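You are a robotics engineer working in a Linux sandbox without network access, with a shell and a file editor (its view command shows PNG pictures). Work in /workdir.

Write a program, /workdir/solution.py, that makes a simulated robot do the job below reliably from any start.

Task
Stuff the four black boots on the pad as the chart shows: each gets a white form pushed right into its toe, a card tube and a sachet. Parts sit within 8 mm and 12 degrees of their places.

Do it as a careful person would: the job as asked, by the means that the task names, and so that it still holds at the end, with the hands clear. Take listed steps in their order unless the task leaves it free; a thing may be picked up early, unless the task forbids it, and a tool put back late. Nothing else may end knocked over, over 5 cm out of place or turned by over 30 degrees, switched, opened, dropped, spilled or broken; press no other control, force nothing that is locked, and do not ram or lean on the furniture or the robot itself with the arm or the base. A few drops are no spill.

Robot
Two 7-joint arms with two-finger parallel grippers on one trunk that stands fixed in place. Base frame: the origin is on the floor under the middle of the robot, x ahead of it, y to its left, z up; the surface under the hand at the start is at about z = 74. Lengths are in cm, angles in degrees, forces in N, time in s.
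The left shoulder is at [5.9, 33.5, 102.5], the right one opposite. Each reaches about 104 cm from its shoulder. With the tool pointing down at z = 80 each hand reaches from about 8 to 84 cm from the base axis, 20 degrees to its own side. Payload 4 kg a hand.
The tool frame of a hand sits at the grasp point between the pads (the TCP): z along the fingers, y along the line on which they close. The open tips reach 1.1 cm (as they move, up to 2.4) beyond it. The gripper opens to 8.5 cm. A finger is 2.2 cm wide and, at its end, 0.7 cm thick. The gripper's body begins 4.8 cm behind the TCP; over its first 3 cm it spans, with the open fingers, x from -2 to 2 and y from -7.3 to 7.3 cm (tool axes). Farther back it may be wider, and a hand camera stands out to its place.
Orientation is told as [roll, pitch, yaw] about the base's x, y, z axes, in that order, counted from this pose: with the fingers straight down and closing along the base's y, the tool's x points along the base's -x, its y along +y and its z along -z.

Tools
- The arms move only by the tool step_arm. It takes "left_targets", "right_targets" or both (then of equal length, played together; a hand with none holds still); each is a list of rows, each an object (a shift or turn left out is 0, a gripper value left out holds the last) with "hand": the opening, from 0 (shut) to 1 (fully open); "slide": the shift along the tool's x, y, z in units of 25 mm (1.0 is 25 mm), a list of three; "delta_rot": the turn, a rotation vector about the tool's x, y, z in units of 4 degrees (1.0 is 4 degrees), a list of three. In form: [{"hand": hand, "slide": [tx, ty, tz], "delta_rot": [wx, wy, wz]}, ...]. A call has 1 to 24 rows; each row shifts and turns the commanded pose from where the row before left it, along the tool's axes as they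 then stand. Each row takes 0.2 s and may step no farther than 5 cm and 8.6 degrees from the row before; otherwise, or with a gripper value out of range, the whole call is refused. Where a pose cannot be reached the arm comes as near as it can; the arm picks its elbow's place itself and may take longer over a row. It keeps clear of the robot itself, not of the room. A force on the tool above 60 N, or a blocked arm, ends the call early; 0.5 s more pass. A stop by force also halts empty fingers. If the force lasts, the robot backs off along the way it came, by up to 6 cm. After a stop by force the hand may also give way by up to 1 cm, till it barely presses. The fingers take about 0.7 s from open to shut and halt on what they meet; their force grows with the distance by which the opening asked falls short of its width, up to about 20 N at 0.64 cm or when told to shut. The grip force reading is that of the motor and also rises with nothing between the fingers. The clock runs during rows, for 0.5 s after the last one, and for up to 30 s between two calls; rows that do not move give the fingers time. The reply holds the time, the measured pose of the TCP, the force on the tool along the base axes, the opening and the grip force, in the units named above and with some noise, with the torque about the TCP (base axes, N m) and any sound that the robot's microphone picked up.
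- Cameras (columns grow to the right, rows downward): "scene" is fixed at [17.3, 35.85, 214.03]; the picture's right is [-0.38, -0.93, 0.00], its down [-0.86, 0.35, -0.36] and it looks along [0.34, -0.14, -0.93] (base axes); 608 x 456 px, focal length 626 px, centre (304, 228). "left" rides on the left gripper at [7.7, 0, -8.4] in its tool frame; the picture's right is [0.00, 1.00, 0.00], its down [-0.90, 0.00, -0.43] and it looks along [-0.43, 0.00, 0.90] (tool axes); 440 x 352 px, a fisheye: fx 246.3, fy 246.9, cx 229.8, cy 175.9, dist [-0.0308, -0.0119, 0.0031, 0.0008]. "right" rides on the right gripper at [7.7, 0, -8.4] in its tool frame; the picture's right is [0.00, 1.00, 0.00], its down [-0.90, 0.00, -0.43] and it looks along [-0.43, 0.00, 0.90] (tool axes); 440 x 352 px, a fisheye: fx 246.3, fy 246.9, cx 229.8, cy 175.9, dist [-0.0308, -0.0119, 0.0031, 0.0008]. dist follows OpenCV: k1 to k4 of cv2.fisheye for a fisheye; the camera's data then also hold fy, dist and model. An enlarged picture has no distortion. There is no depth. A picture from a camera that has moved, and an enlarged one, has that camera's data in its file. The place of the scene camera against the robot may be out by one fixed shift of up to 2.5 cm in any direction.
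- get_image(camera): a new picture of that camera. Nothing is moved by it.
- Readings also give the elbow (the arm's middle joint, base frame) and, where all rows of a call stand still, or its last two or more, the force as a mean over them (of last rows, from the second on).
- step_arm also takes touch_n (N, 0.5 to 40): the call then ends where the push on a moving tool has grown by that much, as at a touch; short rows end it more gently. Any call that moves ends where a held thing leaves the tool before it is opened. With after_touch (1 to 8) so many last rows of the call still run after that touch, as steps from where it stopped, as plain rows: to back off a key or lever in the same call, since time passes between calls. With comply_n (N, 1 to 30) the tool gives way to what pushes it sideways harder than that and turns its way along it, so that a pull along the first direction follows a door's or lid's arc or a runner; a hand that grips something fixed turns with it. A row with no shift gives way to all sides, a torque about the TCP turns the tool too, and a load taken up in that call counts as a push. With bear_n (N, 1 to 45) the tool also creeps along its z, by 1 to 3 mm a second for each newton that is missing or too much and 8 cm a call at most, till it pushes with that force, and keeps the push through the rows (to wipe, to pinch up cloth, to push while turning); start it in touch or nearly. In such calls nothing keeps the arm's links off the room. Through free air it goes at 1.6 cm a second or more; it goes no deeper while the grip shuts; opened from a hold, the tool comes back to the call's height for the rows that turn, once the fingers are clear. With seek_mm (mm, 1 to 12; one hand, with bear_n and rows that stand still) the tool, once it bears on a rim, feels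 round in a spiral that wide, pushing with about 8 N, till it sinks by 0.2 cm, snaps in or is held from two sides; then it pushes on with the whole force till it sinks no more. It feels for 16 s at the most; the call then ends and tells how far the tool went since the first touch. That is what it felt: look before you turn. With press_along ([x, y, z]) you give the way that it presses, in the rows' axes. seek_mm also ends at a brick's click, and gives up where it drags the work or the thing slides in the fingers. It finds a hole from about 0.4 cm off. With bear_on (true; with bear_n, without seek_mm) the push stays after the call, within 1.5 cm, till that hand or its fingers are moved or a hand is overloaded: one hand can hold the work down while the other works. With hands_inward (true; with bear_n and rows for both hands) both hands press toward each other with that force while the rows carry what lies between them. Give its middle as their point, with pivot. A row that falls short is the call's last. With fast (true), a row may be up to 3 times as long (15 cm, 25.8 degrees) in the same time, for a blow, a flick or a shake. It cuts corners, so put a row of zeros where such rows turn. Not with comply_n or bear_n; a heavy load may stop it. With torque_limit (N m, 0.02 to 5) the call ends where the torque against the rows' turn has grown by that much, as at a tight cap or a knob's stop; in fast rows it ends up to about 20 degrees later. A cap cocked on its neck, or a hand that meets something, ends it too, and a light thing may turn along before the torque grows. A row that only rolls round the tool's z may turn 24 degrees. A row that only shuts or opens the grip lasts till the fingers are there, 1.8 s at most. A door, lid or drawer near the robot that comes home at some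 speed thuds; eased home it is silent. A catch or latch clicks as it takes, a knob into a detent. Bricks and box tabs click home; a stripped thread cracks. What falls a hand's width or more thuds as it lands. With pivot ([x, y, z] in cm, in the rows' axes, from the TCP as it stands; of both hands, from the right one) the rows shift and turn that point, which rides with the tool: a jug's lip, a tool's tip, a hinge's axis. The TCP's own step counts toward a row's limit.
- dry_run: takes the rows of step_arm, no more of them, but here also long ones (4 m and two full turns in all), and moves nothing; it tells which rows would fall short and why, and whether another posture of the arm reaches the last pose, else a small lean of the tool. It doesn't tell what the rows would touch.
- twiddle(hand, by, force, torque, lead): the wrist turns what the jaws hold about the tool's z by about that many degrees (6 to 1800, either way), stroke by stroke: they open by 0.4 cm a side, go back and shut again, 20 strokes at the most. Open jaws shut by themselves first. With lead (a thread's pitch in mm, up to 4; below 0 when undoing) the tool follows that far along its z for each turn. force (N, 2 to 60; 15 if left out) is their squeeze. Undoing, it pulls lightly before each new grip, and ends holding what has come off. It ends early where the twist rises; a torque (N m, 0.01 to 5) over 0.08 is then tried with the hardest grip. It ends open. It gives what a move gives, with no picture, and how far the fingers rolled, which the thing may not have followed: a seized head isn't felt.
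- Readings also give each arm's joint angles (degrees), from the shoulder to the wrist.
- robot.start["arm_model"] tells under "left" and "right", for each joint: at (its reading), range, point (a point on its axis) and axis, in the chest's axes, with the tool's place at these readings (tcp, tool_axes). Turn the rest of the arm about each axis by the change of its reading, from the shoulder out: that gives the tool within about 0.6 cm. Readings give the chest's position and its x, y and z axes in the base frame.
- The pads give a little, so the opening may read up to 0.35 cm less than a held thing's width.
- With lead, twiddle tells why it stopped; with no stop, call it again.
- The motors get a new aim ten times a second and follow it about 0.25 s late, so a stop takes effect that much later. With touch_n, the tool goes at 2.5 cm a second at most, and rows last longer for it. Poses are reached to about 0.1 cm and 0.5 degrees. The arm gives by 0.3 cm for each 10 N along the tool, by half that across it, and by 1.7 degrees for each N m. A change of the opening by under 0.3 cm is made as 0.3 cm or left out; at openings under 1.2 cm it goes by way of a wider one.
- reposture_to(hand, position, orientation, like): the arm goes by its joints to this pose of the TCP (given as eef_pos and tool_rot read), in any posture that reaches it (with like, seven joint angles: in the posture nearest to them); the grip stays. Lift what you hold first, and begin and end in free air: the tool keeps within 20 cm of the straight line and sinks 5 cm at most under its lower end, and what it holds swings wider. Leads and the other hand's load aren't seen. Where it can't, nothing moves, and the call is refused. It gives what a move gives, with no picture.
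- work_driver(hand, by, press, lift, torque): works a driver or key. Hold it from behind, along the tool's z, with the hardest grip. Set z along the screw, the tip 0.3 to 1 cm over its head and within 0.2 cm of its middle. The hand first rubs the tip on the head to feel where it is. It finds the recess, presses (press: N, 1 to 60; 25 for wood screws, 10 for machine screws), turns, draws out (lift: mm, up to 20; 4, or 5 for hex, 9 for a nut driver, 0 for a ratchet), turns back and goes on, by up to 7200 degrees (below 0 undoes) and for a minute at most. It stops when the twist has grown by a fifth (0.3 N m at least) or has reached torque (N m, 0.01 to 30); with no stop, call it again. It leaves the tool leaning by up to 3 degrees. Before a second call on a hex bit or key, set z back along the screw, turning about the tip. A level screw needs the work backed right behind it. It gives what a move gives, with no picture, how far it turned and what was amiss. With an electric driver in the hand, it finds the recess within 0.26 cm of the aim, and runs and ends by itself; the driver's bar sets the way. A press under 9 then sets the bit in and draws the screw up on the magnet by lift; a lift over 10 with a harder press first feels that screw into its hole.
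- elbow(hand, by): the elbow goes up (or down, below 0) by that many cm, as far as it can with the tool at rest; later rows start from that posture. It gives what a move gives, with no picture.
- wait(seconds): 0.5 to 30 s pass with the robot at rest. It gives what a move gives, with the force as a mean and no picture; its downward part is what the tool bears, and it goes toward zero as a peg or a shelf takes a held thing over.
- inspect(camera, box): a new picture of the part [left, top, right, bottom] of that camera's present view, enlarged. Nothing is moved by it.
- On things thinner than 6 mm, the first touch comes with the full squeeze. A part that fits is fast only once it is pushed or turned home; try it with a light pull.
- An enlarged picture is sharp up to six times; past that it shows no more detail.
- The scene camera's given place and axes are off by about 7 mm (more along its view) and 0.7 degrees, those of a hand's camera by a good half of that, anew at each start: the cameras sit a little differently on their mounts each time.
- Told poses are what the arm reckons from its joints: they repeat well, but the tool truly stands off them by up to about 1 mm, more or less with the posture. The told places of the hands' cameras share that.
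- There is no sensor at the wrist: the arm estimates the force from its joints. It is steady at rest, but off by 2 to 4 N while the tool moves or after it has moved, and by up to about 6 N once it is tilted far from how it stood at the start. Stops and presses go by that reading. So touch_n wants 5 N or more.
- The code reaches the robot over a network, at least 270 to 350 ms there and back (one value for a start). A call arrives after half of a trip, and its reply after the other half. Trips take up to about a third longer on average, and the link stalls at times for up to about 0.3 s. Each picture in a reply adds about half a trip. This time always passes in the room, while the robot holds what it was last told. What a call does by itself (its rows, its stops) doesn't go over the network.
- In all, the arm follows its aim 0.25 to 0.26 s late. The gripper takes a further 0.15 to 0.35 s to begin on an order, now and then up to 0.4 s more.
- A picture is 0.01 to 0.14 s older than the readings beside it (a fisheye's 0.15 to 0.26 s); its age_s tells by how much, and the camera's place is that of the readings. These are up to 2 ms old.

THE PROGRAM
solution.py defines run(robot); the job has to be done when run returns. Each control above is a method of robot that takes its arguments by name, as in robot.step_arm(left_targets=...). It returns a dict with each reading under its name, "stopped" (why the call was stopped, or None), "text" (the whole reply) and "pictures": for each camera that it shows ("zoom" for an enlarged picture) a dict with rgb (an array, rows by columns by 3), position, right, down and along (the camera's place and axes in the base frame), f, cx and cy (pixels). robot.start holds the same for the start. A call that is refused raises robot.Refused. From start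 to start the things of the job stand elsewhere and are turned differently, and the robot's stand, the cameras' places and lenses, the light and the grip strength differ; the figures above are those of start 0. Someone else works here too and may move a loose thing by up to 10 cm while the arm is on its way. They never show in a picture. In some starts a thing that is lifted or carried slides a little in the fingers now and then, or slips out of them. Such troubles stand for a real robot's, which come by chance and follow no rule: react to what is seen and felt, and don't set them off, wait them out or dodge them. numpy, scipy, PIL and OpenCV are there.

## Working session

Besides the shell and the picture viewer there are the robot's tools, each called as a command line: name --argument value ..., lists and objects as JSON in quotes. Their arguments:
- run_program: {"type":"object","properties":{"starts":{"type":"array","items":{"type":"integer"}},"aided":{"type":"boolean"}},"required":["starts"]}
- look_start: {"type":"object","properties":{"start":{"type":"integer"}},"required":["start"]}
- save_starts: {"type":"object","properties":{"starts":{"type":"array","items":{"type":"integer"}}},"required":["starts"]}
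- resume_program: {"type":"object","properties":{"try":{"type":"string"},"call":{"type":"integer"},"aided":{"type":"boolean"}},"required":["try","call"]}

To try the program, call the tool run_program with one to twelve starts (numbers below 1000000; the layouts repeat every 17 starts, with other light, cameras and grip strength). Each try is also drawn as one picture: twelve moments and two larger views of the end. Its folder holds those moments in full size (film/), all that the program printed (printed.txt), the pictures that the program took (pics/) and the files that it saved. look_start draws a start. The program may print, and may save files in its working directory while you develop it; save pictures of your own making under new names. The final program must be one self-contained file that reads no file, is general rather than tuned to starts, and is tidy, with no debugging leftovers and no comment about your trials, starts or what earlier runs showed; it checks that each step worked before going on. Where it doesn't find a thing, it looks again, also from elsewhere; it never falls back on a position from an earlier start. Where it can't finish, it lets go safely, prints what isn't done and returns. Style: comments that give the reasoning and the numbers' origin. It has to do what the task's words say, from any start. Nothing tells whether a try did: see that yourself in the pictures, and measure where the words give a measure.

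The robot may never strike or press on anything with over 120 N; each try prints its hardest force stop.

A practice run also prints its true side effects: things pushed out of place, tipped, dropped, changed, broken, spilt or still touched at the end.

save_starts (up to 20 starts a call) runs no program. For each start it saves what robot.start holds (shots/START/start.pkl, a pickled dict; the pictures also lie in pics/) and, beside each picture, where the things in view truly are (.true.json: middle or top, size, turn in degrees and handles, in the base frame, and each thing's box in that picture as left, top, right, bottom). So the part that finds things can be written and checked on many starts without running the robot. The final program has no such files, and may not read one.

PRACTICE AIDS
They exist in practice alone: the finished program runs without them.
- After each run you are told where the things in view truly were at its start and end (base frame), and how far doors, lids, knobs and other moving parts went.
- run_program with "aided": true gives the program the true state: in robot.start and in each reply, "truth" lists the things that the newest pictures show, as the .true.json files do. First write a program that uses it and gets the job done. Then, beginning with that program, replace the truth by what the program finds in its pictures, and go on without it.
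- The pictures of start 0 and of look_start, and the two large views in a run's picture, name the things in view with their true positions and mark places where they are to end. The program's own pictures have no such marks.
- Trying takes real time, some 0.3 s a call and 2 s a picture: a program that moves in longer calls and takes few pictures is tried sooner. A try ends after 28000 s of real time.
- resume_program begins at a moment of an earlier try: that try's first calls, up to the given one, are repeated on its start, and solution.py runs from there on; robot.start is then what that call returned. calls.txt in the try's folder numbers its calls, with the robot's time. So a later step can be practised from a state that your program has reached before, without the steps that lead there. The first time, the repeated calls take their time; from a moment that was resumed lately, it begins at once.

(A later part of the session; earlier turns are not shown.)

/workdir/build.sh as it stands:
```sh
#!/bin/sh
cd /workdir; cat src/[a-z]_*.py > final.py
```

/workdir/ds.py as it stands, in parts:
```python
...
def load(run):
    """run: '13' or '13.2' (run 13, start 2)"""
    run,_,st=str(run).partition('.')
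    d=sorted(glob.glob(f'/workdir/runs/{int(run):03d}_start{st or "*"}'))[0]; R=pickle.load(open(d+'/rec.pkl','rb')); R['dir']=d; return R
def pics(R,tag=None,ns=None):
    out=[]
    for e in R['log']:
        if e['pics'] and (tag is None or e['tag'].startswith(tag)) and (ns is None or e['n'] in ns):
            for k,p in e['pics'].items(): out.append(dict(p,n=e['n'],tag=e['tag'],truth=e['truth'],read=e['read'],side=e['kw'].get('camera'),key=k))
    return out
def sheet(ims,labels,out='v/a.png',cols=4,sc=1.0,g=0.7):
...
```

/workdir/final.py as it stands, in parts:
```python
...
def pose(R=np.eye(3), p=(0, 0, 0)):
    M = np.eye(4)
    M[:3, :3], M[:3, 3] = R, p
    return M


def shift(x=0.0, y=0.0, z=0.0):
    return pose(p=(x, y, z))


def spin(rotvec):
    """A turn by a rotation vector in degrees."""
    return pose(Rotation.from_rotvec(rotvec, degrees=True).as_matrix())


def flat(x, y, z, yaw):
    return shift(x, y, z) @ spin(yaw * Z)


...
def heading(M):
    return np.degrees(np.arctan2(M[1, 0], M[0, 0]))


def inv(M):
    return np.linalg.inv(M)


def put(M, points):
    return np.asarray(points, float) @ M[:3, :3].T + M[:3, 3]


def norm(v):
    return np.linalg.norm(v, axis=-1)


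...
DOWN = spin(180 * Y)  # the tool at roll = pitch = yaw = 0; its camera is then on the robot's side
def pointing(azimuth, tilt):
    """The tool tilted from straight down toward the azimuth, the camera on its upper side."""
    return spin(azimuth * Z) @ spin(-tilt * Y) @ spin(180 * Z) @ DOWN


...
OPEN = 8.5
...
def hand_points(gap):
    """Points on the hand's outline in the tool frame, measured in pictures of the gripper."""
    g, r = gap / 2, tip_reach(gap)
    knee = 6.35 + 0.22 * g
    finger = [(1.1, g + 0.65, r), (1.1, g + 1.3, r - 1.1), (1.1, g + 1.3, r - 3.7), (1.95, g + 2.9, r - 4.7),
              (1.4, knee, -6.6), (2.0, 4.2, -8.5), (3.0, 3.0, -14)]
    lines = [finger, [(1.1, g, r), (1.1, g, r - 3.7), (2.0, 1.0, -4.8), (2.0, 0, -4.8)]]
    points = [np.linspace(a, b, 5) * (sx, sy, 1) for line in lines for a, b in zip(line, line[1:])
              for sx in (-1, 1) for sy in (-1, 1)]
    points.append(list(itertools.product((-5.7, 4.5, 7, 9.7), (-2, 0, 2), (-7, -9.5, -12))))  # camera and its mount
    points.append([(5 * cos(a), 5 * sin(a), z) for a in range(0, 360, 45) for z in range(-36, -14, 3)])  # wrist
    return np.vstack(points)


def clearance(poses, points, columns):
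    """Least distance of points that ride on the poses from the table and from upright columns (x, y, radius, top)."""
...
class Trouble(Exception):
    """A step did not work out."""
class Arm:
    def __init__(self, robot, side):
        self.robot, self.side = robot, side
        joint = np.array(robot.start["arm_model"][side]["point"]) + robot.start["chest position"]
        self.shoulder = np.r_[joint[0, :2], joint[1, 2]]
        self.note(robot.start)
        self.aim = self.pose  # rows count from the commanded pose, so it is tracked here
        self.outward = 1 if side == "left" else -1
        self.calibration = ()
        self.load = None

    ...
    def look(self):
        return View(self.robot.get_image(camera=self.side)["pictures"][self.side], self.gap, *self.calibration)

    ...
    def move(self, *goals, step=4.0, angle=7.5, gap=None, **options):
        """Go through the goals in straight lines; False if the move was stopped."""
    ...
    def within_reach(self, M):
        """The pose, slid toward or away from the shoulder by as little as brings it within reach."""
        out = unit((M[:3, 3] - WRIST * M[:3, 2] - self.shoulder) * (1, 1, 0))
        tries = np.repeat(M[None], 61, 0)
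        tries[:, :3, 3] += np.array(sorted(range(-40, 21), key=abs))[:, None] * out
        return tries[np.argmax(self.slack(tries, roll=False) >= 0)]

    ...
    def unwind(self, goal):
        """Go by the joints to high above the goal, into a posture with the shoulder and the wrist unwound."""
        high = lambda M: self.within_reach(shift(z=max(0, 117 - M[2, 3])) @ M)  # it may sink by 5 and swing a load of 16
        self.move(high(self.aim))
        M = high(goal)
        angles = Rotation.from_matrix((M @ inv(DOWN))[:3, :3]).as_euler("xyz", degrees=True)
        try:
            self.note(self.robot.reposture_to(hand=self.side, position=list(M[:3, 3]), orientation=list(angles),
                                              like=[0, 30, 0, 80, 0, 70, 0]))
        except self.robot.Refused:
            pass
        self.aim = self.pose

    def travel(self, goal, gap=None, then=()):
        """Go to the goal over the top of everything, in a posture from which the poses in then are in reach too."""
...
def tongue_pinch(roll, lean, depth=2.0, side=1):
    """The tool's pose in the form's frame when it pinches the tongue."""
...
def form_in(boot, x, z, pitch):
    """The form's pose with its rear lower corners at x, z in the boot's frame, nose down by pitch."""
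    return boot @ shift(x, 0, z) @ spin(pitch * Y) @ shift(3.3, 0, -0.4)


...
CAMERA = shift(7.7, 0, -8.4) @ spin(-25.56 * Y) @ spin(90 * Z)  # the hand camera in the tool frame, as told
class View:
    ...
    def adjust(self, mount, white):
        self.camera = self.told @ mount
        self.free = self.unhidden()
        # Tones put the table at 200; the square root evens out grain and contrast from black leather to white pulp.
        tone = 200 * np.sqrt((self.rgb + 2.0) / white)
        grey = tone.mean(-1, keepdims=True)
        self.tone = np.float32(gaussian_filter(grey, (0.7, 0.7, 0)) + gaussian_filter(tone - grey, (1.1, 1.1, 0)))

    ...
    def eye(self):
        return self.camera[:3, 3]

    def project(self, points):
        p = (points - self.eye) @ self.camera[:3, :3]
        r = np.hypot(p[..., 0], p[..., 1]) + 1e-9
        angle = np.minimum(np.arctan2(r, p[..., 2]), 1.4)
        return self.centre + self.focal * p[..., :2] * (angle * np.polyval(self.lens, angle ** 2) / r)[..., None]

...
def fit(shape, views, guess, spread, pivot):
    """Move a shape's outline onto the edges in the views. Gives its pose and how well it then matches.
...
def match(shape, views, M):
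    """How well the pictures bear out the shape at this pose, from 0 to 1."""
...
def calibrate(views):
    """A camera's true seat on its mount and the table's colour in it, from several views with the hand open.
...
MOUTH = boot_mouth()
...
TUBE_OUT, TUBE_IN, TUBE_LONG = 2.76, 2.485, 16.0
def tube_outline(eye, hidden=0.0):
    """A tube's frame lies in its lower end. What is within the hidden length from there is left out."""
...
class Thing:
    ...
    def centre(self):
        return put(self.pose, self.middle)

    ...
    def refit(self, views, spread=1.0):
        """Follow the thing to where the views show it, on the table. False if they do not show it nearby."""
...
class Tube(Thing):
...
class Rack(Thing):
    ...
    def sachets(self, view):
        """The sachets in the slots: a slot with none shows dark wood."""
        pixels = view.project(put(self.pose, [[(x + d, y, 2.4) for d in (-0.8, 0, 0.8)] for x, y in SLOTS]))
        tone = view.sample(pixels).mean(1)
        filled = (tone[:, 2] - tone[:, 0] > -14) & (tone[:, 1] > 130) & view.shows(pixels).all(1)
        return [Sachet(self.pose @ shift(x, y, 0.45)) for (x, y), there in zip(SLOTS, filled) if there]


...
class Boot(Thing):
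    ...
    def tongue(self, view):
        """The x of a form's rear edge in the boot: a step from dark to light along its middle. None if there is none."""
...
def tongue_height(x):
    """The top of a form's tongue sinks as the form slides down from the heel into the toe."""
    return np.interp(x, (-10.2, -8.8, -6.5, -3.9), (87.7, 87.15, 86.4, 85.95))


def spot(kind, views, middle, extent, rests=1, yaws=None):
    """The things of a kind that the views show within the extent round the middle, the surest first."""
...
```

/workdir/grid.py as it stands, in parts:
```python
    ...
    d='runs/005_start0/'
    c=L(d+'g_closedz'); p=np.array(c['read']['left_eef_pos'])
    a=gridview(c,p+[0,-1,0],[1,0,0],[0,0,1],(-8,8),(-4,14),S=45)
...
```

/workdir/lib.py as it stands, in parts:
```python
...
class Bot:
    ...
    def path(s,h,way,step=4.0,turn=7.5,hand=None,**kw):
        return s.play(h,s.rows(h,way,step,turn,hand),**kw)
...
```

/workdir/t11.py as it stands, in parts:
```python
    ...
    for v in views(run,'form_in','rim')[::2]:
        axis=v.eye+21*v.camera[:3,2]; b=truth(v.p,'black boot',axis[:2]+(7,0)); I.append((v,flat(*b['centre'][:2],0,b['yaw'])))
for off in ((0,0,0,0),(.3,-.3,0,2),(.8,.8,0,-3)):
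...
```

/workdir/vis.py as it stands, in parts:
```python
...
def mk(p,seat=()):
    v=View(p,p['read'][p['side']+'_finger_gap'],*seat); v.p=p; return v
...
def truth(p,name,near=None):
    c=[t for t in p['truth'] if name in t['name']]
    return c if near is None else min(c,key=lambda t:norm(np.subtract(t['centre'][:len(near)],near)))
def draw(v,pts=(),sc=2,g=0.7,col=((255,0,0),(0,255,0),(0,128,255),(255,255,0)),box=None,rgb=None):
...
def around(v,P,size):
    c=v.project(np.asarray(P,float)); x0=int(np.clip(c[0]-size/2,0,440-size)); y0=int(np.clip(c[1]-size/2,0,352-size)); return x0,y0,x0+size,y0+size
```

```bash
cd /workdir && cat > src/g_job.py <<'E'


# ---------------------------------------------------------------- the job

def require(condition, complaint):
    if not condition:
        raise Trouble(complaint)


def tube_grip(azimuth, tilt):
    """The tool's pose in the tube's frame: the pads just under the upper end, which stands 2 cm out of a boot."""
    return shift(z=15.3) @ pointing(azimuth, tilt) @ shift(z=-0.85)


def sachet_grip(azimuth, tilt):
    """The tool's pose in the sachet's frame, the pads on its faces above the rack."""
    return shift(z=4.3) @ pointing(azimuth, tilt) @ shift(z=-1.4)


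# The way of a form down the shaft as x, z and pitch for form_in: steep past the mouth, then flattening under the instep.
WAY_IN = [(-10, 104, 58), (-10, 98, 64), (-9.5, 96, 64), (-8.6, 94, 64), (-7.7, 92, 64), (-7.3, 90, 64), (-7.0, 88.6, 63),
          (-6.5, 86.9, 56), (-5.9, 85, 44), (-5, 83, 32), (-4.3, 82, 26)]
PINCHES = [tongue_pinch(*angles) for angles in ((18, 30), (20, 35), (15, 25), (20, 40), (18, 30, 2, -1), (20, 35, 2, -1))]
HOME = -4.4  # the tongue's edge is at -3.7 when the tip meets the toe
HEEL = shift(-8.1, 0, 77.85)  # a tube's place in a boot


class Job:
    def __init__(self, robot):
        self.arms = self.left, self.right = Arm(robot, "left"), Arm(robot, "right")
        self.working = self.left
        self.boots, self.loose, self.pad = [], [], None

    # ------------------------------------------------------------ getting about

    def columns(self, but=None):
        # The chart leans back from 22 cm behind the pad's middle, 26 cm high.
        chart = [(*put(self.pad, (24 + d, y, 0))[:2], 3, 80 + 1.73 * d) for y in range(-20, 21, 5) for d in (0, 4, 8, 12)]
        return np.vstack([thing.columns() for thing in self.boots + self.loose if thing is not but] + [chart])

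    def merit(self, arm, poses, gap, room, margin):
        """Above 0 if the arm reaches the poses with the hand this far from the room's columns; at best 6."""
        slack = arm.slack(poses).min()
        if slack < -3:
            return slack - 50
        return min(slack, 6) + 10 * min(0, clearance(poses, hand_points(gap), room) - margin)

    def use(self, arm):
        """One arm works at a time; the other waits out at its own side."""
        if arm is not self.working:
            self.park(self.working)
        self.working = arm
        return arm

    def park(self, arm):
        arm.travel(shift(36, 58 * arm.outward, 112) @ pointing(40 * arm.outward, 10), OPEN)

    def look_at(self, target, distance, arms=None, tilts=(25.5, 35, 45, 15)):
        """A view of the target from about that far, from straight above if an arm can get there."""
        room = self.columns()
        arms = arms or sorted(self.arms, key=lambda arm: arm is not self.working)
        for arm, more, tilt, turn in itertools.product(arms, (0, 4, 8), tilts, (0, 30, -30, 60, -60, 90, -90)):
            x, y, _ = target - arm.shoulder
            M = pointing(np.degrees(np.arctan2(y, x)) + turn, tilt)
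            M = shift(*target - put(M @ CAMERA, (distance + more) * Z)) @ M
            if self.merit(arm, [M], OPEN, room, 2.5) > 0:
                require(self.use(arm).travel(M, OPEN), "the arm was stopped")
                return arm.look()
        raise Trouble(f"no view of {np.round(target)}")

    # ------------------------------------------------------------ finding things

    def survey(self, arm):
        """Six views of the arm's half of the table, turned all ways so that they also calibrate its camera."""
        self.use(arm)
        views = []
        for x, y, z, azimuth, tilt in ((48, 10, 112, -60, 15), (44, 16, 114, 0, 35), (48, 26, 112, 60, 20),
                                       (58, 14, 108, -120, 5), (46, -4, 110, 20, 40), (52, 0, 110, 100, 10)):
            y = 22 + y if arm is self.left else -8 - y
            arm.travel(arm.within_reach(shift(x, y, z) @ pointing(azimuth * arm.outward, tilt)), OPEN)
            views.append(arm.look())
        arm.calibration = calibrate(views)
        for view in views:
            view.adjust(*arm.calibration)
        return views

    def take_stock(self):
        right, left = self.survey(self.right), self.survey(self.left)
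        self.boots = sorted(spot(Boot, left + right, (57, 20), (28, 45))[:4], key=lambda boot: -boot.pose[1, 3])
        require(len(self.boots) == 4, "the four boots were not found")
        x, y, _ = self.boots[0].pose[:3, 3] - self.boots[3].pose[:3, 3]
        self.pad = flat(*np.mean([boot.pose[:3, 3] for boot in self.boots], 0), np.degrees(np.arctan2(-x, y)))
        self.loose = spot(Tube, right, (65, -15), (40, 40))[:4] + spot(Rack, right, (48, -15), (25, 28))[:1]
        left += [self.look_at(put(self.pad, (x, 38, 76)), 40) for x in (-12, 11)]
        self.loose += spot(Form, left, (57, 58), (32, 25), yaws=range(-45, 46, 15))[:4]

    def known(self, kind):
        """The loose things of a kind; if none is known, the table is searched."""
        things = [thing for thing in self.loose if type(thing) is kind]
        if not things:
            side = 1 if kind is Form else -1
            for x, y in ((-10, 40), (12, 40), (-10, 60), (12, 60), (32, 40), (-20, 0), (-10, -40), (12, -40)):
                things = self.rummage(put(self.pad, (x, side * y, 0)), [kind])
                if things:
                    break
        require(things, f"no {kind.name} was found")
        return things

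    def rummage(self, place, kinds):
        """Look afresh at what lies within 16 cm of a place."""
        try:
            views = [self.look_at(np.r_[place[:2], 80], 36)]
        except Trouble:
            return []
        near = lambda thing: abs(thing.centre - place)[:2].max() < 16
        found = [thing for kind in kinds for thing in spot(kind, views, place, (16, 16), len(kind.rests))
                 if all(norm(thing.centre - boot.centre) > 7 for boot in self.boots)]
        self.loose = [old for old in self.loose
                      if all(type(old) is not type(new) or norm(old.centre - new.centre) > old.apart for new in found)] + found
        return found

    def inspect(self, boot, arms=None):
        """Look into a boot from above, and note where it stands."""
        for distance in (21, 27):
            view = self.look_at(boot.centre - 2 * Z, distance, arms)
            if not boot.refit([view]):
                others = [other for other in self.boots if other is not boot]
                found = [new for new in spot(Boot, [view], boot.pose[:3, 3], (12, 12))
                         if all(norm(new.centre - other.centre) > 6 for other in others)]
                boot.pose = found[0].pose if found else boot.pose
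            elif norm(view.project(boot.centre) - view.centre) < 40:
                boot.mark = boot.pose if boot.mark is None else boot.mark
                return view
        raise Trouble("the boot was not seen from above")

    # ------------------------------------------------------------ taking and carrying

    def approach(self, arm, thing, grip, gap, stations, lift):
        """Close in on a thing, with a look from each station (given from the grasp's pose), since it may be moved."""
        for station in stations:
            goal = thing.pose @ grip
            if station is stations[0]:
                require(arm.travel(station(goal), gap, [goal, shift(z=lift) @ goal]), "the arm was stopped")
            else:
                arm.move(station(goal), step=2)
            if not thing.refit([arm.look()], 1.2 if station is stations[0] else 0.5):
                self.loose.remove(thing)
                raise Trouble(f"the {thing.name} is not where it was")

    def take(self, arm, thing, grip, squeeze, widths, lift):
        require(arm.move(thing.pose @ grip, step=0.6, touch_n=8), "the hand met something")
        arm.grip(squeeze)
        if thing in self.loose:
            self.loose.remove(thing)
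        require(widths[0] < arm.gap < widths[1], f"the {thing.name} is not between the fingers")
        arm.load, thing.in_hand, thing.widths, thing.taken_at = thing, inv(grip), widths, arm.aim
        self.carry(arm, arm.move(shift(z=lift) @ arm.aim, step=1.5))

    def carry(self, arm, arrived):
        """Check a move made with a load."""
        thing = arm.load
        if arm.gap < thing.widths[0] or "left the tool" in (arm.stopped or ""):
            arm.load = None
            raise Trouble(f"the {thing.name} slipped out")
        require(arrived, "the arm was stopped")

    def check_hold(self, arm, view, spread):
        """Things slide in the plane of the pads; see how the load lies now."""
        thing = arm.load
        M, score = fit(thing.shape, [view], arm.pose @ thing.in_hand, spread, arm.pose @ shift(z=1.2))
        thing.score = score
        require(score > 0.3, f"the {thing.name} lies askew in the fingers")
        thing.in_hand = inv(arm.pose) @ M

    def let_go(self, arm, gap):
        arm.grip(gap)
        arm.load = None

    def recover(self, kind):
        """After a trouble: put back what is still held, draw away, and see how things lie now."""
        arm = self.working
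        place = put(arm.pose, 4 * Z)
        if arm.load:
            back = arm.load.taken_at
            place = put(back, 4 * Z)
            if arm.travel(shift(z=6) @ back):
                arm.move(back, step=0.5, touch_n=6)
        if arm.gap < 7:
            self.let_go(arm, arm.gap + 1.2)
        arm.move(arm.aim @ shift(z=-3), shift(z=3) @ arm.aim @ shift(z=-3), step=1.5)
        self.rummage(place, [kind])

    # ------------------------------------------------------------ steps 1 and 2: the form

    def bring_form(self, boot):
        arm = self.left
        way = [form_in(boot.pose, *station) for station in WAY_IN]

        def merit(form, k):
            M = form.pose @ PINCHES[k]
            poses = [M @ shift(z=-back) for back in (0, 3, 6, 10)] + [shift(z=4) @ M, shift(z=11) @ M]
            inside = arm.slack([F @ PINCHES[k] for F in way[1:]]).min()
            return min(self.merit(arm, poses, 2.6, self.columns(form), 1.5), inside, 4) - 0.7 * k - form.centre[0] / 50

        form, k = max(itertools.product(self.known(Form), range(len(PINCHES))), key=lambda choice: merit(*choice))
        self.use(arm)
        self.approach(arm, form, PINCHES[k], 2.6, [lambda M: M @ shift(z=-10), lambda M: M @ shift(z=-4)], 10)
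        self.take(arm, form, PINCHES[k], 0, (0.25, 1.3), 6)
        self.carry(arm, arm.travel(arm.within_reach(way[0] @ PINCHES[k]), then=[F @ PINCHES[k] for F in way[1:]]))
        view = arm.look()
        self.check_hold(arm, view, (0.15, 0, 0, 0, 5, 0))
        require(match(boot.shape, [view], boot.pose) > 0.25, "the boot is not where it was")
        way = [F @ inv(form.in_hand) for F in way]
        self.carry(arm, arm.move(way[1], step=1.5))
        arm.move(*way[2:], step=0.5, angle=3, touch_n=8)
        self.carry(arm, put(arm.pose, form.in_hand[:3, 3])[2] < 84)
        self.let_go(arm, 1.6)
        arm.move(arm.aim @ shift(z=-3), shift(z=3) @ arm.aim @ shift(z=-6), step=0.8)

    def push_form(self, boot, x):
        """The shut fingers go down behind the tongue and push it forward, leaning so as to clear the mouth."""
        arm = self.working
        start = max(x - 1.5, -10.9)
        lean = max(-21, 5.3 * (start + 6.3))
        way = [(start + 0.3, 95, 0.6 * lean), (start, 91, lean), (start, tongue_height(x) - 0.9, lean)]
        way += [(a, np.interp(a, (-10.5, -6.5, -4.9), (86.8, 85.5, 85.3)), min(9, 5.3 * (a + 6.2)))
                for a in np.linspace(start + 0.8, -4.75, 5)]
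        way += [(-5.3, 85.8, 5), (-6, 95, 3)]
        way = max(([boot.pose @ shift(x, 0, z) @ spin(-lean * Y) @ spin(roll * Z) @ DOWN @ shift(z=-2.4) for x, z, lean in way]
                   for roll in (90, -90)), key=lambda poses: arm.slack(poses).min())
        require(arm.travel(way[0], 0, way[1:]), "the arm was stopped")
        arm.move(*way[1:3], step=0.6, touch_n=7)
        if put(arm.pose, 2.4 * Z)[2] < tongue_height(x) + 0.3:
            arm.move(*way[3:-2], step=0.4, angle=3)
            arm.move(way[-2], step=1)
        arm.move(way[-1], step=1)

    def form_step(self, boot):
        x = boot.tongue(self.inspect(boot, [self.left]))
        if x is None:
            self.bring_form(boot)
        elif x < HOME:
            self.push_form(boot, x)
        return x is not None and x >= HOME

    # ------------------------------------------------------------ step 3: the tube

    def tube_in(self, boot, view):
        """The tube that stands in the boot, or None."""
        M, score = fit(lambda eye: tube_outline(eye, 14), [view], boot.pose @ HEEL, (0, 0, 0.5, 5, 6, 0), boot.pose @ HEEL)
        boot.tube, boot.tube_score = Tube(M) if score > 0.5 else None, score
        return boot.tube

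    def bring_tube(self, boot):
        goal, room, plans = boot.pose @ HEEL, self.columns(), []
        for arm, tilt in itertools.product(self.arms, (20, 10, 30, 40, 0, 50, 58)):
            def best(M, gap, room, lift):
                grips = [tube_grip(azimuth, tilt) for azimuth in sorted(range(-150, 151, 15), key=abs)]
                return max(((self.merit(arm, [M @ G, shift(z=lift) @ M @ G], gap, room, 1), G) for G in grips), key=first)

            placing = best(goal, 6.8, room, 15)
            for tube in self.known(Tube) if placing[0] > -3 else ():
                taking = best(tube.pose, 8, self.columns(tube), 8)
                # Those nearest to the robot and the boots go first: they are in the way of the others.
                liking = tube.centre[1] / 20 - tube.centre[0] / 60 - abs(tilt - 20) / 15 + 2 * (arm is self.working)
                plans.append((min(placing[0], taking[0]) + liking, arm, tube, taking[1], goal @ placing[1]))
        _, arm, tube, grip, place = max(plans, key=first)
        self.use(arm)
        self.approach(arm, tube, grip, 8, [lambda M: shift(z=5) @ M], 8)
        self.take(arm, tube, grip, 5.1, (5.22, 5.9), 4)
        self.carry(arm, arm.travel(shift(z=16) @ place, then=[place]))
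        view = arm.look()
        self.check_hold(arm, view, (0.4, 0, 0.4, 0, 2, 0))
        require(boot.refit([view], 0.4), "the boot is not where it was")
        held = place @ tube.in_hand
        place = pose(p=put(boot.pose @ HEEL, (0, 0, 0))) @ pose(np.eye(3)) @ spin(self.upright(held)) @ shift(*-held[:3, 3]) @ place
        self.carry(arm, arm.move(shift(z=15) @ place, step=1.5))
        arm.move(shift(z=0.05) @ place, step=0.5, touch_n=7)
        self.carry(arm, arm.pose[2, 3] < place[2, 3] + 1.2)
        self.let_go(arm, 6.8)
        arm.move(shift(z=4) @ arm.aim, step=1.2)

    @staticmethod
    def upright(M):
        return np.degrees(np.cross(M[:3, 2], Z))

    def tube_step(self, boot):
        tube = self.tube_in(boot, self.inspect(boot))
        if tube is None:
            self.bring_tube(boot)
        return tube is not None

    # ------------------------------------------------------------ step 4: the sachet

    def sachet_step(self, boot):
        rack = self.known(Rack)[0]
        if not any(type(thing) is Sachet for thing in self.loose):
            view = self.look_at(rack.centre, 26, [self.right])
            if not rack.refit([view]):
                self.loose.remove(rack)
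                raise Trouble("the rack is not where it was")
            self.loose += rack.sachets(view)
        top, plans = put(boot.tube.pose, TUBE_LONG * Z), []
        for arm, tilt in itertools.product(self.arms, (0, 15, 30, 45)):
            drops = [(azimuth, flat(*top, heading(boot.pose)) @ shift(z=-2.5) @ sachet_grip(azimuth, tilt)) for azimuth in range(-180, 180, 15)]
            merits = [self.merit(arm, [M, shift(z=5) @ M], 2, self.columns(boot), 1.5) - DROP_LIKING(azimuth) for azimuth, M in drops]
            for sachet, azimuth in itertools.product([thing for thing in self.loose if type(thing) is Sachet], (0, 180)):
                M = sachet.pose @ sachet_grip(azimuth, tilt)
                taking = self.merit(arm, [M, shift(z=7) @ M], 3, self.columns(sachet), 0.1)
                plans.append((min(taking, 4) + max(merits) - tilt / 8 + 2 * (arm is self.working), arm, sachet,
                              sachet_grip(azimuth, tilt), drops[np.argmax(merits)][1]))
        require(plans, "no sachet is left in the rack")
        _, arm, sachet, grip, drop = max(plans, key=first)
        self.use(arm)
        in_rack = inv(rack.pose) @ sachet.pose
        try:
            self.approach(arm, rack, in_rack @ grip, 3, [lambda M: shift(z=6) @ M], 7)
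        except Trouble:
            self.loose = [thing for thing in self.loose if type(thing) is not Sachet]
            raise
        sachet.pose = rack.pose @ in_rack
        self.take(arm, sachet, grip, 0, (0.4, 1.2), 6)
        self.carry(arm, arm.travel(shift(z=5) @ drop, then=[drop]))
        require(self.tube_in(boot, arm.look()), "the tube is not where it was")
        drop = shift(*(put(boot.tube.pose, TUBE_LONG * Z) - top) * (1, 1, 0)) @ drop
        self.carry(arm, arm.move(shift(z=4.5) @ drop, step=1))
        self.carry(arm, arm.move(drop, step=0.4, touch_n=6))
        self.let_go(arm, 1.8)
        heard = "thud" in arm.text
        arm.move(shift(z=5) @ drop, step=1.5)
        self.tube_in(boot, self.inspect(boot))
        return True

    # ------------------------------------------------------------ the whole

    def run(self):
        self.take_stock()
        for name, step, kind, order in (("form", self.form_step, Form, 1), ("tube", self.tube_step, Tube, 1),
                                        ("sachet", self.sachet_step, Rack, -1)):
            for boot in self.boots[::order]:
                for _ in range(8 if len(boot.done) == ("form", "tube", "sachet").index(name) else 0):
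                    try:
                        if step(boot):
                            boot.done.append(name)
                            break
                    except Trouble as trouble:
                        print(f"{name}: {trouble}")
                        self.recover(kind)
        self.park(self.working)
        print([boot.done for boot in self.boots])


def first(choice):
    return choice[0]


def DROP_LIKING(azimuth):
    return abs((azimuth + 90) % 180 - 90) / 30
E
./build.sh
cat > rec.py <<'E'
"""dev only: wraps the robot, keeps every picture with its truth and readings, logs to log.txt"""
import pickle, numpy as np, traceback, time, sys
class Rec:
    def __init__(s,robot):
        s._r=robot; s.start=robot.start; s.Refused=robot.Refused; s.log=[]; s.n=0; s.tag=''; s.last=robot.start; s.truth=robot.start.get('truth'); s.f=open('log.txt','w')
    def say(s,*a): print(f'[{s.n}]',*a,file=s.f,flush=True)
    def __getattr__(s,name):
        f=getattr(s._r,name)
        def call(**kw):
            s.n+=1
            try: r=f(**kw)
            except s.Refused as e: s.say(f'{name} REFUSED {e}'); raise
            fr=sys._getframe(1); names=[]
            while fr:
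                if fr.f_code.co_filename.endswith('final.py') and fr.f_code.co_name not in ('look','run','look_at','<listcomp>','move','travel'): names.append(fr.f_code.co_name)
                fr=fr.f_back
            tag='.'.join(names[::-1][-2:]) or s.tag
            if name=='reposture_to': s.say('reposture', s.last[kw['hand']+'_joint angles'],r[kw['hand']+'_joint angles'])
            if 'left_eef_pos' in r: s.last=r
            if r.get('stopped'): s.say(f'{tag} stopped: {r["stopped"][:90]}')
            if name=='dry_run' and 'short' in r['text']: s.say(f'{tag} dry: {r["text"][:160]}')
            if 'text' in r and name!='dry_run':
                extra=[l for l in r['text'].split('\n') if not l.startswith(('t:','head pan','left_','right_','chest','left joints','right joints','taken','every row','stopped'))]
                if extra: s.say(f'{tag} said: {extra}')
            e=dict(n=s.n,name=name,tag=tag,kw={k:v for k,v in kw.items() if 'targets' not in k},read={k:v for k,v in s.last.items() if k not in('pictures','text','truth','arm_model')},truth=r.get('truth') if r.get('pictures') else None,pics=r.get('pictures'))
            if e['truth']: s.truth=e['truth']
            s.log.append(e); return r
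        return call
    def dump(s,**kw): pickle.dump(dict(start=s.start,log=s.log,**kw),open('rec.pkl','wb'))
def drive(robot,fn=None):
    import final as F
    np.set_printoptions(suppress=True,precision=2,linewidth=200)
    r=Rec(robot); t=time.process_time()
    def both(*a): print(f'[{r.n}]',*a); r.say('PRINT',*a)
    F.print=both
    def near(thing):
        name={'boot':'black boot','rack':'none'}.get(thing.name,thing.name); c=thing.centre if thing.name!='boot' else F.put(thing.pose,(0,0,84))
        T=[x for x in r.truth or [] if name in x['name']]
        if not T: return ''
        x=min(T,key=lambda x:F.norm(c-x['centre'])); return f"err {(c-x['centre'])[:2]} yaw {x['yaw']} tilt {x['tilt']}"
    def wrap(cls,name,after):
        f=getattr(cls,name)
        def g(self,*a,**k):
            out=f(self,*a,**k); after(self,out,*a); return out
        setattr(cls,name,g)
    wrap(F.Thing,'refit',lambda s,o,*a: sys._getframe(2).f_code.co_name!='spot' and r.say('refit',s.name,f'{s.score:.2f}',s.centre,round(F.heading(s.pose),1),near(s)))
    wrap(F.Boot,'tongue',lambda s,o,*a: r.say('tongue',o and round(o,2),round(s.step)))
    def tube_in(s,o,b,v): r.say('tube_in',f'{b.tube_score:.2f}',o and F.put(F.inv(b.pose)@o.pose,(0,0,16)),o and near(o))
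    wrap(F.Job,'tube_in',tube_in)
    wrap(F.Job,'check_hold',lambda s,o,arm,*a: r.say('hold',f'{arm.load.score:.2f}',F.put(arm.load.in_hand,arm.load.middle),'gap',arm.gap,near(type(arm.load)(arm.pose@arm.load.in_hand))))
    wrap(F.Job,'take',lambda s,o,arm,th,*a: r.say('took',th.name,arm.side,'gap',arm.gap,'tilt',round(np.degrees(np.arccos(-arm.pose[2,2])))))
    wrap(F.Job,'rummage',lambda s,o,*a: r.say('rummage',a[0],[(x.name,x.centre,round(x.score,2),x.pose[2,:3]) for x in o]))
    wrap(F.Job,'take_stock',lambda s,o: r.say('stock',[(x.name,x.centre[:2].round(),round(x.score,2)) for x in s.boots+s.loose]))
    job=F.Job(r)
    try: fn(job,r) if fn else job.run()
    except Exception: print(traceback.format_exc()[-900:])
    finally:
        r.dump(cal={a.side:a.calibration for a in job.arms}); print('cpu',round(time.process_time()-t),'calls',r.n,'t',r.last['t'])
E
cat > solution.py <<'E'
import sys; sys.path.insert(0,'/workdir')
from rec import drive
def run(robot): drive(robot)
E
python -c "import final"
```

```text
(no output)
```

run_program --starts '[10,11]' --aided true

```text
start 10: the program ran to its end; ended at 1087 s after 502 calls; force stops 0; side effects: none; picture: runs/015_start10/film.png
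truly, at the start (base frame, cm): marked boot pad middle [47.2, 26.5, 74.2], turned -90.0 degrees; left black boot middle [47.1, 44.7, 84.2], turned 0.0 degrees; right black boot middle [47.1, 33.5, 84.2], turned 0.0 degrees; left black boot middle [47.1, 19.5, 84.2], turned 0.0 degrees; right black boot middle [47.1, 8.3, 84.2], turned 0.0 degrees; white shoe form middle [36.6, 58.4, 78.9], turned 1.0 degrees; card tube middle [48.9, -6.9, 82.0], turned 105.0 degrees; silica gel sachet middle [35.0, -9.9, 77.1], turned -100.0 degrees; white shoe form middle [37.5, 69.4, 78.9], turned 4.0 degrees; card tube middle [46.7, -27.0, 82.0], turned 95.0 degrees; silica gel sachet middle [33.8, -17.0, 77.1], turned -100.0 degrees; white shoe form middle [57.8, 58.8, 78.9], turned -3.0 degrees; card tube middle [66.5, -4.1, 82.0], turned 151.0 degrees; silica gel sachet middle [39.9, -10.8, 77.1], turned -100.0 degrees; white shoe form middle [57.0, 70.0, 78.9], turned -18.0 degrees; card tube middle [56.9, -16.2, 82.0], turned 41.0 degrees
truly, at the end (base frame, cm): marked boot pad middle [47.2, 26.5, 74.2], turned -90.0 degrees; left black boot middle [47.2, 44.7, 84.2], turned 0.0 degrees; right black boot middle [47.2, 33.5, 84.2], turned 0.0 degrees; left black boot middle [47.1, 19.5, 84.2], turned 0.0 degrees; right black boot middle [47.1, 8.4, 84.2], turned 0.0 degrees; white shoe form middle [51.0, 33.4, 81.4], turned 1.0 degrees; card tube middle [39.0, 33.5, 85.7], turned 105.0 degrees; silica gel sachet middle [35.0, -9.9, 77.1], turned -100.0 degrees; white shoe form middle [50.8, 44.7, 81.4], turned 2.0 degrees; card tube middle [46.7, -27.0, 82.0], turned 95.0 degrees; white shoe form middle [51.0, 19.5, 81.4], turned 0.0 degrees; card tube middle [39.2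, 19.6, 85.7], turned 151.0 degrees; silica gel sachet middle [39.3, 33.5, 80.3], turned 0.0 degrees; white shoe form middle [51.0, 8.2, 81.4], turned 1.0 degrees; card tube middle [39.0, 8.4, 85.7], turned 55.0 degrees; left sole middle [47.4, -50.9, 76.7], turned 0.0 degrees
[68] form: the arm was stopped
[215] tube: the boot is not where it was
[235] tube: the boot is not where it was
[255] tube: the boot is not where it was
[275] tube: the boot is not where it was
[295] tube: the boot is not where it was
[315] tube: the boot is not where it was
[335] tube: the boot is not where it was
[355] tube: the boot is not where it was
[375] tube: the boot is not where it was
[502] [['form'], ['form', 'tube', 'sachet'], ['form', 'tube', 'sachet'], ['form', 'tube', 'sachet']]
cpu 73 calls 502 t 1086.3

start 11: the program ran to its end; ended at 737 s after 332 calls; force stops 0; side effects: none; picture: runs/015_start11/film.png
truly, at the start (base frame, cm): marked boot pad middle [55.0, 16.5, 74.2], turned -90.0 degrees; left black boot middle [54.9, 34.7, 84.2], turned 0.0 degrees; right black boot middle [54.9, 23.6, 84.2], turned 0.0 degrees; left black boot middle [54.9, 9.5, 84.2], turned 0.0 degrees; right black boot middle [54.9, -1.6, 84.2], turned 0.0 degrees; white shoe form middle [42.1, 48.4, 78.9], turned -3.0 degrees; card tube middle [54.2, -19.6, 82.0], turned -83.0 degrees; silica gel sachet middle [40.5, -16.7, 77.1], turned -101.0 degrees; white shoe form middle [41.5, 59.6, 78.9], turned -7.0 degrees; card tube middle [63.0, -21.1, 82.0], turned -173.0 degrees; silica gel sachet middle [39.1, -23.8, 77.1], turned -101.0 degrees; white shoe form middle [62.5, 47.0, 78.9], turned -4.0 degrees; card tube middle [62.8, -12.4, 82.0], turned -137.0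 degrees; silica gel sachet middle [45.4, -17.7, 77.1], turned -101.0 degrees; white shoe form middle [62.7, 58.4, 78.9], turned -5.0 degrees; card tube middle [62.2, -36.2, 82.0], turned -24.0 degrees
truly, at the end (base frame, cm): marked boot pad middle [55.0, 16.5, 74.2], turned -90.0 degrees; left black boot middle [55.0, 34.7, 84.2], turned 0.0 degrees; right black boot middle [54.9, 23.5, 84.2], turned 0.0 degrees; left black boot middle [54.9, 9.5, 84.2], turned 0.0 degrees; right black boot middle [54.9, -1.7, 84.2], turned 0.0 degrees; white shoe form middle [58.8, 23.4, 81.4], turned 1.0 degrees; card tube middle [46.9, 34.8, 85.7], turned -53.0 degrees; silica gel sachet middle [47.2, 34.8, 80.3], turned 0.0 degrees; white shoe form middle [58.8, 34.8, 81.4], turned 0.0 degrees; card tube middle [46.7, 9.5, 85.7], turned -172.0 degrees; white shoe form middle [58.7, 9.4, 81.4], turned 1.0 degrees; card tube middle [46.8, 23.4, 85.7], turned -107.0 degrees; white shoe form middle [58.7, -1.7, 81.4], turned 1.0 degrees; card tube middle [46.7, -1.9, 85.7], turned -24.0 degrees; left sole middle [52.4, -60.9, 76.7], turned 0.0 degrees; link plate middle [40.2, 76.6, 77.2], turned 0.0 degrees
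[332] [['form', 'tube', 'sachet'], ['form', 'tube', 'sachet'], ['form', 'tube', 'sachet'], ['form', 'tube', 'sachet']]
cpu 49 calls 332 t 736.8
```

```bash
cd /workdir && head -c 9000 runs/015_start10/log.txt | cut -c1-200 | head -75; echo; tail -42 runs/015_start11/log.txt | cut -c1-170
```

```text
[1] park.would_reach dry: left hand would fall short: row 11, 12, 13, 14, 15, 16, 17, 18, 19, 20, 21 (row 11: joint 6, 7 at its end (1 is at the shoulder); short by 2.3 cm and 8.0 degree
[14] survey.would_reach dry: right hand would fall short: row 19, 20, 21, 22, 23, 24 (row 19: joint 6, 7 at its end (1 is at the shoulder); short by 0.4 cm and 4.0 degrees; another posture 
[36] survey.would_reach dry: left hand would fall short: row 21, 22, 23, 24 (row 21: joint 6, 7 at its end (1 is at the shoulder); short by 0.5 cm and 5.0 degrees; another posture of the ar
[52] stock [('boot', array([40., 45.]), np.float64(0.84)), ('boot', array([40., 33.]), np.float64(0.84)), ('boot', array([40., 20.]), np.float64(0.75)), ('boot', array([40.,  8.]), np.float64(0.81)), 
[55] refit boot 0.70 [40.16 44.93 91.  ] 1.7 err [-0.15  0.43] yaw 0.0 tilt 0
[55] tongue None 9
[58] refit form 0.63 [36.63 58.35 78.  ] 0.7 err [ 0.03 -0.05] yaw 1.0 tilt 3
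[60] refit form 0.58 [36.6  58.37 78.  ] 0.5 err [ 0.   -0.03] yaw 1.0 tilt 3
[63] took form left gap 0.68 tilt 61
[66] hold 0.59 [-2.42 -1.55  9.45] gap 0.64 err [-0.51  0.1 ] yaw 0.0 tilt 55
[68] form_step.bring_form stopped: stopped in row 17 (left hand): the force on the tool changed by as much as was asked; the 
[68] PRINT form: the arm was stopped
[71] recover stopped: stopped in row 12 (left hand): the force on the tool changed by as much as was asked; the 
[77] rummage [31.15 58.19 81.03] [('form', array([37.34, 69.36, 78.  ]), np.float64(0.65), array([0., 0., 1.])), ('form', array([37.38, 57.98, 78.  ]), np.float64(0.54), array([0., 0., 1.]))]
[80] refit boot 0.71 [40.1  44.81 91.  ] 2.2 err [-0.21  0.47] yaw 0.0 tilt 0
[80] tongue None 10
[83] refit form 0.59 [37.48 69.47 78.  ] 4.4 err [-0.02  0.07] yaw 4.0 tilt 3
[85] refit form 0.56 [37.42 69.45 78.  ] 4.0 err [-0.08  0.05] yaw 4.0 tilt 3
[88] took form left gap 0.68 tilt 61
[91] hold 0.51 [-2.41 -1.55  9.4 ] gap 0.68 err [-0.56 -0.18] yaw 3.0 tilt 55
[99] refit boot 0.71 [40.12 44.95 91.  ] 1.7 err [-0.18  0.45] yaw 0.0 tilt 0
[99] tongue -8.99 112
[108] refit boot 0.70 [40.16 44.95 91.  ] 1.6 err [-0.15  0.45] yaw 0.0 tilt 0
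[108] tongue -4.23 80
[111] refit boot 0.75 [40.24 33.41 91.  ] 0.1 err [-0.06 -0.08] yaw 0.0 tilt 0
[111] tongue None 11
[114] refit form 0.61 [37.17 57.94 78.  ] -1.3 err [-0.03 -0.06] yaw -1.0 tilt 3
[116] refit form 0.61 [37.17 57.95 78.  ] -1.3 err [-0.03 -0.05] yaw -1.0 tilt 3
[119] took form left gap 0.68 tilt 61
[122] hold 0.62 [-2.5  -1.55  9.41] gap 0.64 err [-0.6   0.14] yaw -2.0 tilt 55
[130] refit boot 0.76 [40.26 33.45 91.  ] -0.0 err [-0.04 -0.05] yaw 0.0 tilt 0
[130] tongue -8.5 116
[133] form_step.push_form stopped: stopped in row 16 (left hand): the force on the tool changed by as much as was asked; the 
[139] refit boot 0.76 [40.27 33.43 91.  ] -0.1 err [-0.13 -0.08] yaw 0.0 tilt 0
[139] tongue -4.08 79
[142] refit boot 0.73 [40.26 19.64 91.  ] 0.1 err [-0.04  0.15] yaw 0.0 tilt 0
[142] tongue None 10
[145] refit form 0.60 [57.88 58.82 78.  ] -2.5 err [0.08 0.02] yaw -3.0 tilt 3
[147] refit form 0.56 [57.88 58.79 78.  ] -3.4 err [ 0.08 -0.01] yaw -3.0 tilt 3
[150] took form left gap 0.68 tilt 56
[153] hold 0.55 [-2.16 -1.63  9.56] gap 0.68 err [-0.7 -0.1] yaw 1.0 tilt 56
[161] refit boot 0.75 [40.23 19.66 91.  ] 0.1 err [-0.07  0.17] yaw 0.0 tilt 0
[161] tongue -8.89 133
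[170] refit boot 0.72 [40.26 19.61 91.  ] 0.1 err [-0.04  0.12] yaw 0.0 tilt 0
[170] tongue -4.08 90
[173] refit boot 0.80 [40.25  8.24 91.  ] -0.1 err [-0.05 -0.07] yaw 0.0 tilt 0
[173] tongue None 17
[177] refit form 0.59 [57.04 70.02 78.  ] -18.6 err [0.04 0.02] yaw -18.0 tilt 3
[179] refit form 0.54 [57.04 70.02 78.  ] -18.8 err [0.04 0.02] yaw -18.0 tilt 3
[182] took form left gap 0.68 tilt 57
[186] hold 0.56 [-2.06 -1.63  9.49] gap 0.68 err [-0.63 -0.19] yaw 2.0 tilt 55
[194] refit boot 0.81 [40.24  8.25 91.  ] -0.3 err [-0.06 -0.19] yaw 0.0 tilt 0
[194] tongue -9.01 134
[203] refit boot 0.77 [40.25  8.25 91.  ] -0.3 err [-0.05 -0.19] yaw 0.0 tilt 0
[203] tongue -4.09 76
[206] refit boot 0.70 [40.19 44.98 91.  ] 1.8 err [-0.21  0.49] yaw 0.0 tilt 0
[206] tube_in 0.26 None None
[209] refit tube 0.84 [48.93 -6.96 82.  ] 0.0 err [ 0.03 -0.06] yaw 105.0 tilt 0
[212] took tube left gap 5.32 tilt 0
[215] hold 0.61 [0.16 0.   8.77] gap 5.32 err [ 0.2  -0.01] yaw 107.0 tilt 0
[215] refit boot 0.48 [40.19 44.98 91.  ] 1.8 err [-0.21  0.49] yaw 0.0 tilt 0
[215] PRINT tube: the boot is not where it was
[218] recover stopped: stopped in row 12 (left hand): the force on the tool changed by as much as was asked; the 
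[223] rummage [48.92 -6.95 86.13] [('tube', array([48.87, -6.96, 82.  ]), np.float64(0.94), array([0., 0., 1.])), ('tube', array([ 56.93, -16.12,  82.  ]), np.float64(0.87), array([0., 0., 1.])), ('tu
[226] refit boot 0.70 [40.2  44.98 91.  ] 1.7 err [-0.2   0.48] yaw 0.0 tilt 0
[226] tube_in 0.28 None None
[229] refit tube 0.84 [48.88 -7.   82.  ] 0.0 err [-0.02 -0.  ] yaw 105.0 tilt 0
[232] took tube left gap 5.32 tilt 0
[235] hold 0.60 [ 0.16 -0.    8.15] gap 5.32 err [0.16 0.03] yaw 107.0 tilt 0
[235] refit boot 0.48 [40.2  44.98 91.  ] 1.7 err [-0.2   0.48] yaw 0.0 tilt 0
[235] PRINT tube: the boot is not where it was
[238] recover stopped: stopped in row 9 (left hand): the held thing left the tool; the commanded pose is now the 
[243] rummage [48.86 -7.02 86.15] [('tube', array([49.12, -6.99, 82.  ]), np.float64(0.94), array([0., 0., 1.])), ('tube', array([ 56.94, -16.12,  82.  ]), np.float64(0.86), array([0., 0., 1.])), ('tu
[246] refit boot 0.71 [40.21 44.97 91.  ] 1.6 err [-0.2   0.46] yaw 0.0 tilt 0
[246] tube_in 0.30 None None

[219] refit boot 0.70 [47.89  9.66 91.  ] 0.1 err [-0.21  0.17] yaw 0.0 tilt 0
[219] tube_in 0.31 None None
[224] refit tube 0.86 [ 62.92 -21.31  82.  ] 0.0 err [-0.08 -0.21] yaw -173.0 tilt 0
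[227] took tube right gap 5.42 tilt 0
[230] hold 0.40 [ 0.33 -0.    7.82] gap 5.42 err [ 0.23 -0.02] yaw -172.0 tilt 0
[230] refit boot 0.51 [47.98  9.4  91.  ] -0.4 err [-0.12 -0.15] yaw 0.0 tilt 0
[238] refit boot 0.90 [47.9   9.37 91.  ] -0.1 err [-0.2  -0.15] yaw 0.0 tilt 0
[238] tube_in 0.50 [-7.93 -0.1  93.77] err [-0.01 -0.18] yaw -172.0 tilt 1
[241] refit boot 0.76 [47.84 -2.09 91.  ] -0.0 err [-0.26 -0.4 ] yaw 0.0 tilt 0
[241] tube_in 0.25 None None
[244] refit tube 0.87 [ 62.1  -36.36  82.  ] 0.0 err [-0.1  -0.16] yaw -24.0 tilt 0
[247] took tube right gap 5.42 tilt 0
[250] hold 0.46 [0.19 0.   7.92] gap 5.42 err [ 0.19 -0.1 ] yaw -24.0 tilt 1
[250] refit boot 0.50 [47.95 -2.05 91.  ] 0.7 err [-0.15 -0.26] yaw 0.0 tilt 0
[258] refit boot 0.83 [47.85 -2.11 91.  ] -0.0 err [-0.25 -0.41] yaw 0.0 tilt 0
[258] tube_in 0.51 [-7.9  -0.03 93.78] err [-0.05 -0.23] yaw -24.0 tilt 1
[261] refit rack 0.64 [ 42.16 -20.92  76.  ] 78.8 
[264] refit rack 0.63 [ 42.2  -20.94  76.  ] 78.7 
[267] took sachet right gap 0.78 tilt 0
[270] tube_in 0.58 [-7.89 -0.01 93.76] err [-0.04 -0.21] yaw -24.0 tilt 1
[273] let_go.grip said: ['heard: thud']
[277] refit boot 0.88 [47.86 -2.07 91.  ] 0.1 err [-0.24 -0.36] yaw 0.0 tilt 0
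[277] tube_in 0.51 [-7.9  -0.04 93.75] err [-0.04 -0.2 ] yaw -24.0 tilt 1
[280] refit rack 0.67 [ 42.17 -20.94  76.  ] 78.9 
[283] took sachet right gap 0.78 tilt 0
[286] tube_in 0.57 [-7.94 -0.11 93.75] err [-0.02 -0.19] yaw -172.0 tilt 1
[289] let_go.grip said: ['heard: thud']
[293] refit boot 0.88 [47.89  9.36 91.  ] -0.1 err [-0.21 -0.15] yaw 0.0 tilt 0
[293] tube_in 0.51 [-7.9  -0.11 93.78] err [-0.01 -0.19] yaw -172.0 tilt 1
[296] refit rack 0.69 [ 42.19 -20.93  76.  ] 78.8 
[299] took sachet right gap 0.78 tilt 15
[302] tube_in 0.51 [-8.13 -0.15 93.83] err [ 0.06 -0.09] yaw -107.0 tilt 1
[305] let_go.grip said: ['heard: thud']
[309] refit boot 0.88 [47.92 23.22 91.  ] -0.2 err [-0.18 -0.3 ] yaw 0.0 tilt 0
[309] tube_in 0.50 [-7.86  0.01 93.77] err [-0.06 -0.18] yaw -107.0 tilt 1
[316] refit rack 0.54 [ 42.12 -20.74  76.  ] 79.5 
[319] took sachet left gap 0.78 tilt 0
[322] tube_in 0.66 [-7.49 -0.05 93.42] err [0.   0.06] yaw -53.0 tilt 1
[325] let_go.grip said: ['heard: thud']
[330] refit boot 0.67 [47.92 34.89 91.  ] 0.1 err [-0.28  0.19] yaw 0.0 tilt 0
[330] tube_in 0.59 [-7.5  -0.05 93.33] err [0.02 0.06] yaw -53.0 tilt 2
[332] PRINT [['form', 'tube', 'sachet'], ['form', 'tube', 'sachet'], ['form', 'tube', 'sachet'], ['form', 'tube', 'sachet']]
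```

```bash
cd /workdir && cat >> vis.py <<'E'
def nviews(run,tag=None,ns=None):
    R=ds.load(run); return [mk(p,R['cal'][p['side']]) for p in ds.pics(R,None,ns) if tag is None or tag in p['tag']]
E
cat > t12.py <<'E'
from vis import *
ims=[]
for v in nviews('15.10',ns={55,111,215,226})+nviews('15.11',ns={238,230}):
    c=v.eye+v.camera[:3,2]*(v.eye[2]-89)/-v.camera[2,2]; c=c if v.gap>8 else put(v.told@inv(CAMERA),(0,0,18))
    b=truth(v.p,'black boot',c[:2]+(7,0)); B0=flat(*b['centre'][:2],0,b['yaw']); B=Boot(B0); B.sure=0; B.refit([v])
    ims.append(draw(v,[put(B0,MOUTH[:,0]),put(B.pose,MOUTH[:,0])],3,0.6,box=around(v,put(B0,(-7,0,90)),200)))
ds.sheet(ims,['']*6,cols=3,g=1)
E
python t12.py
```

```text
(no output)
```

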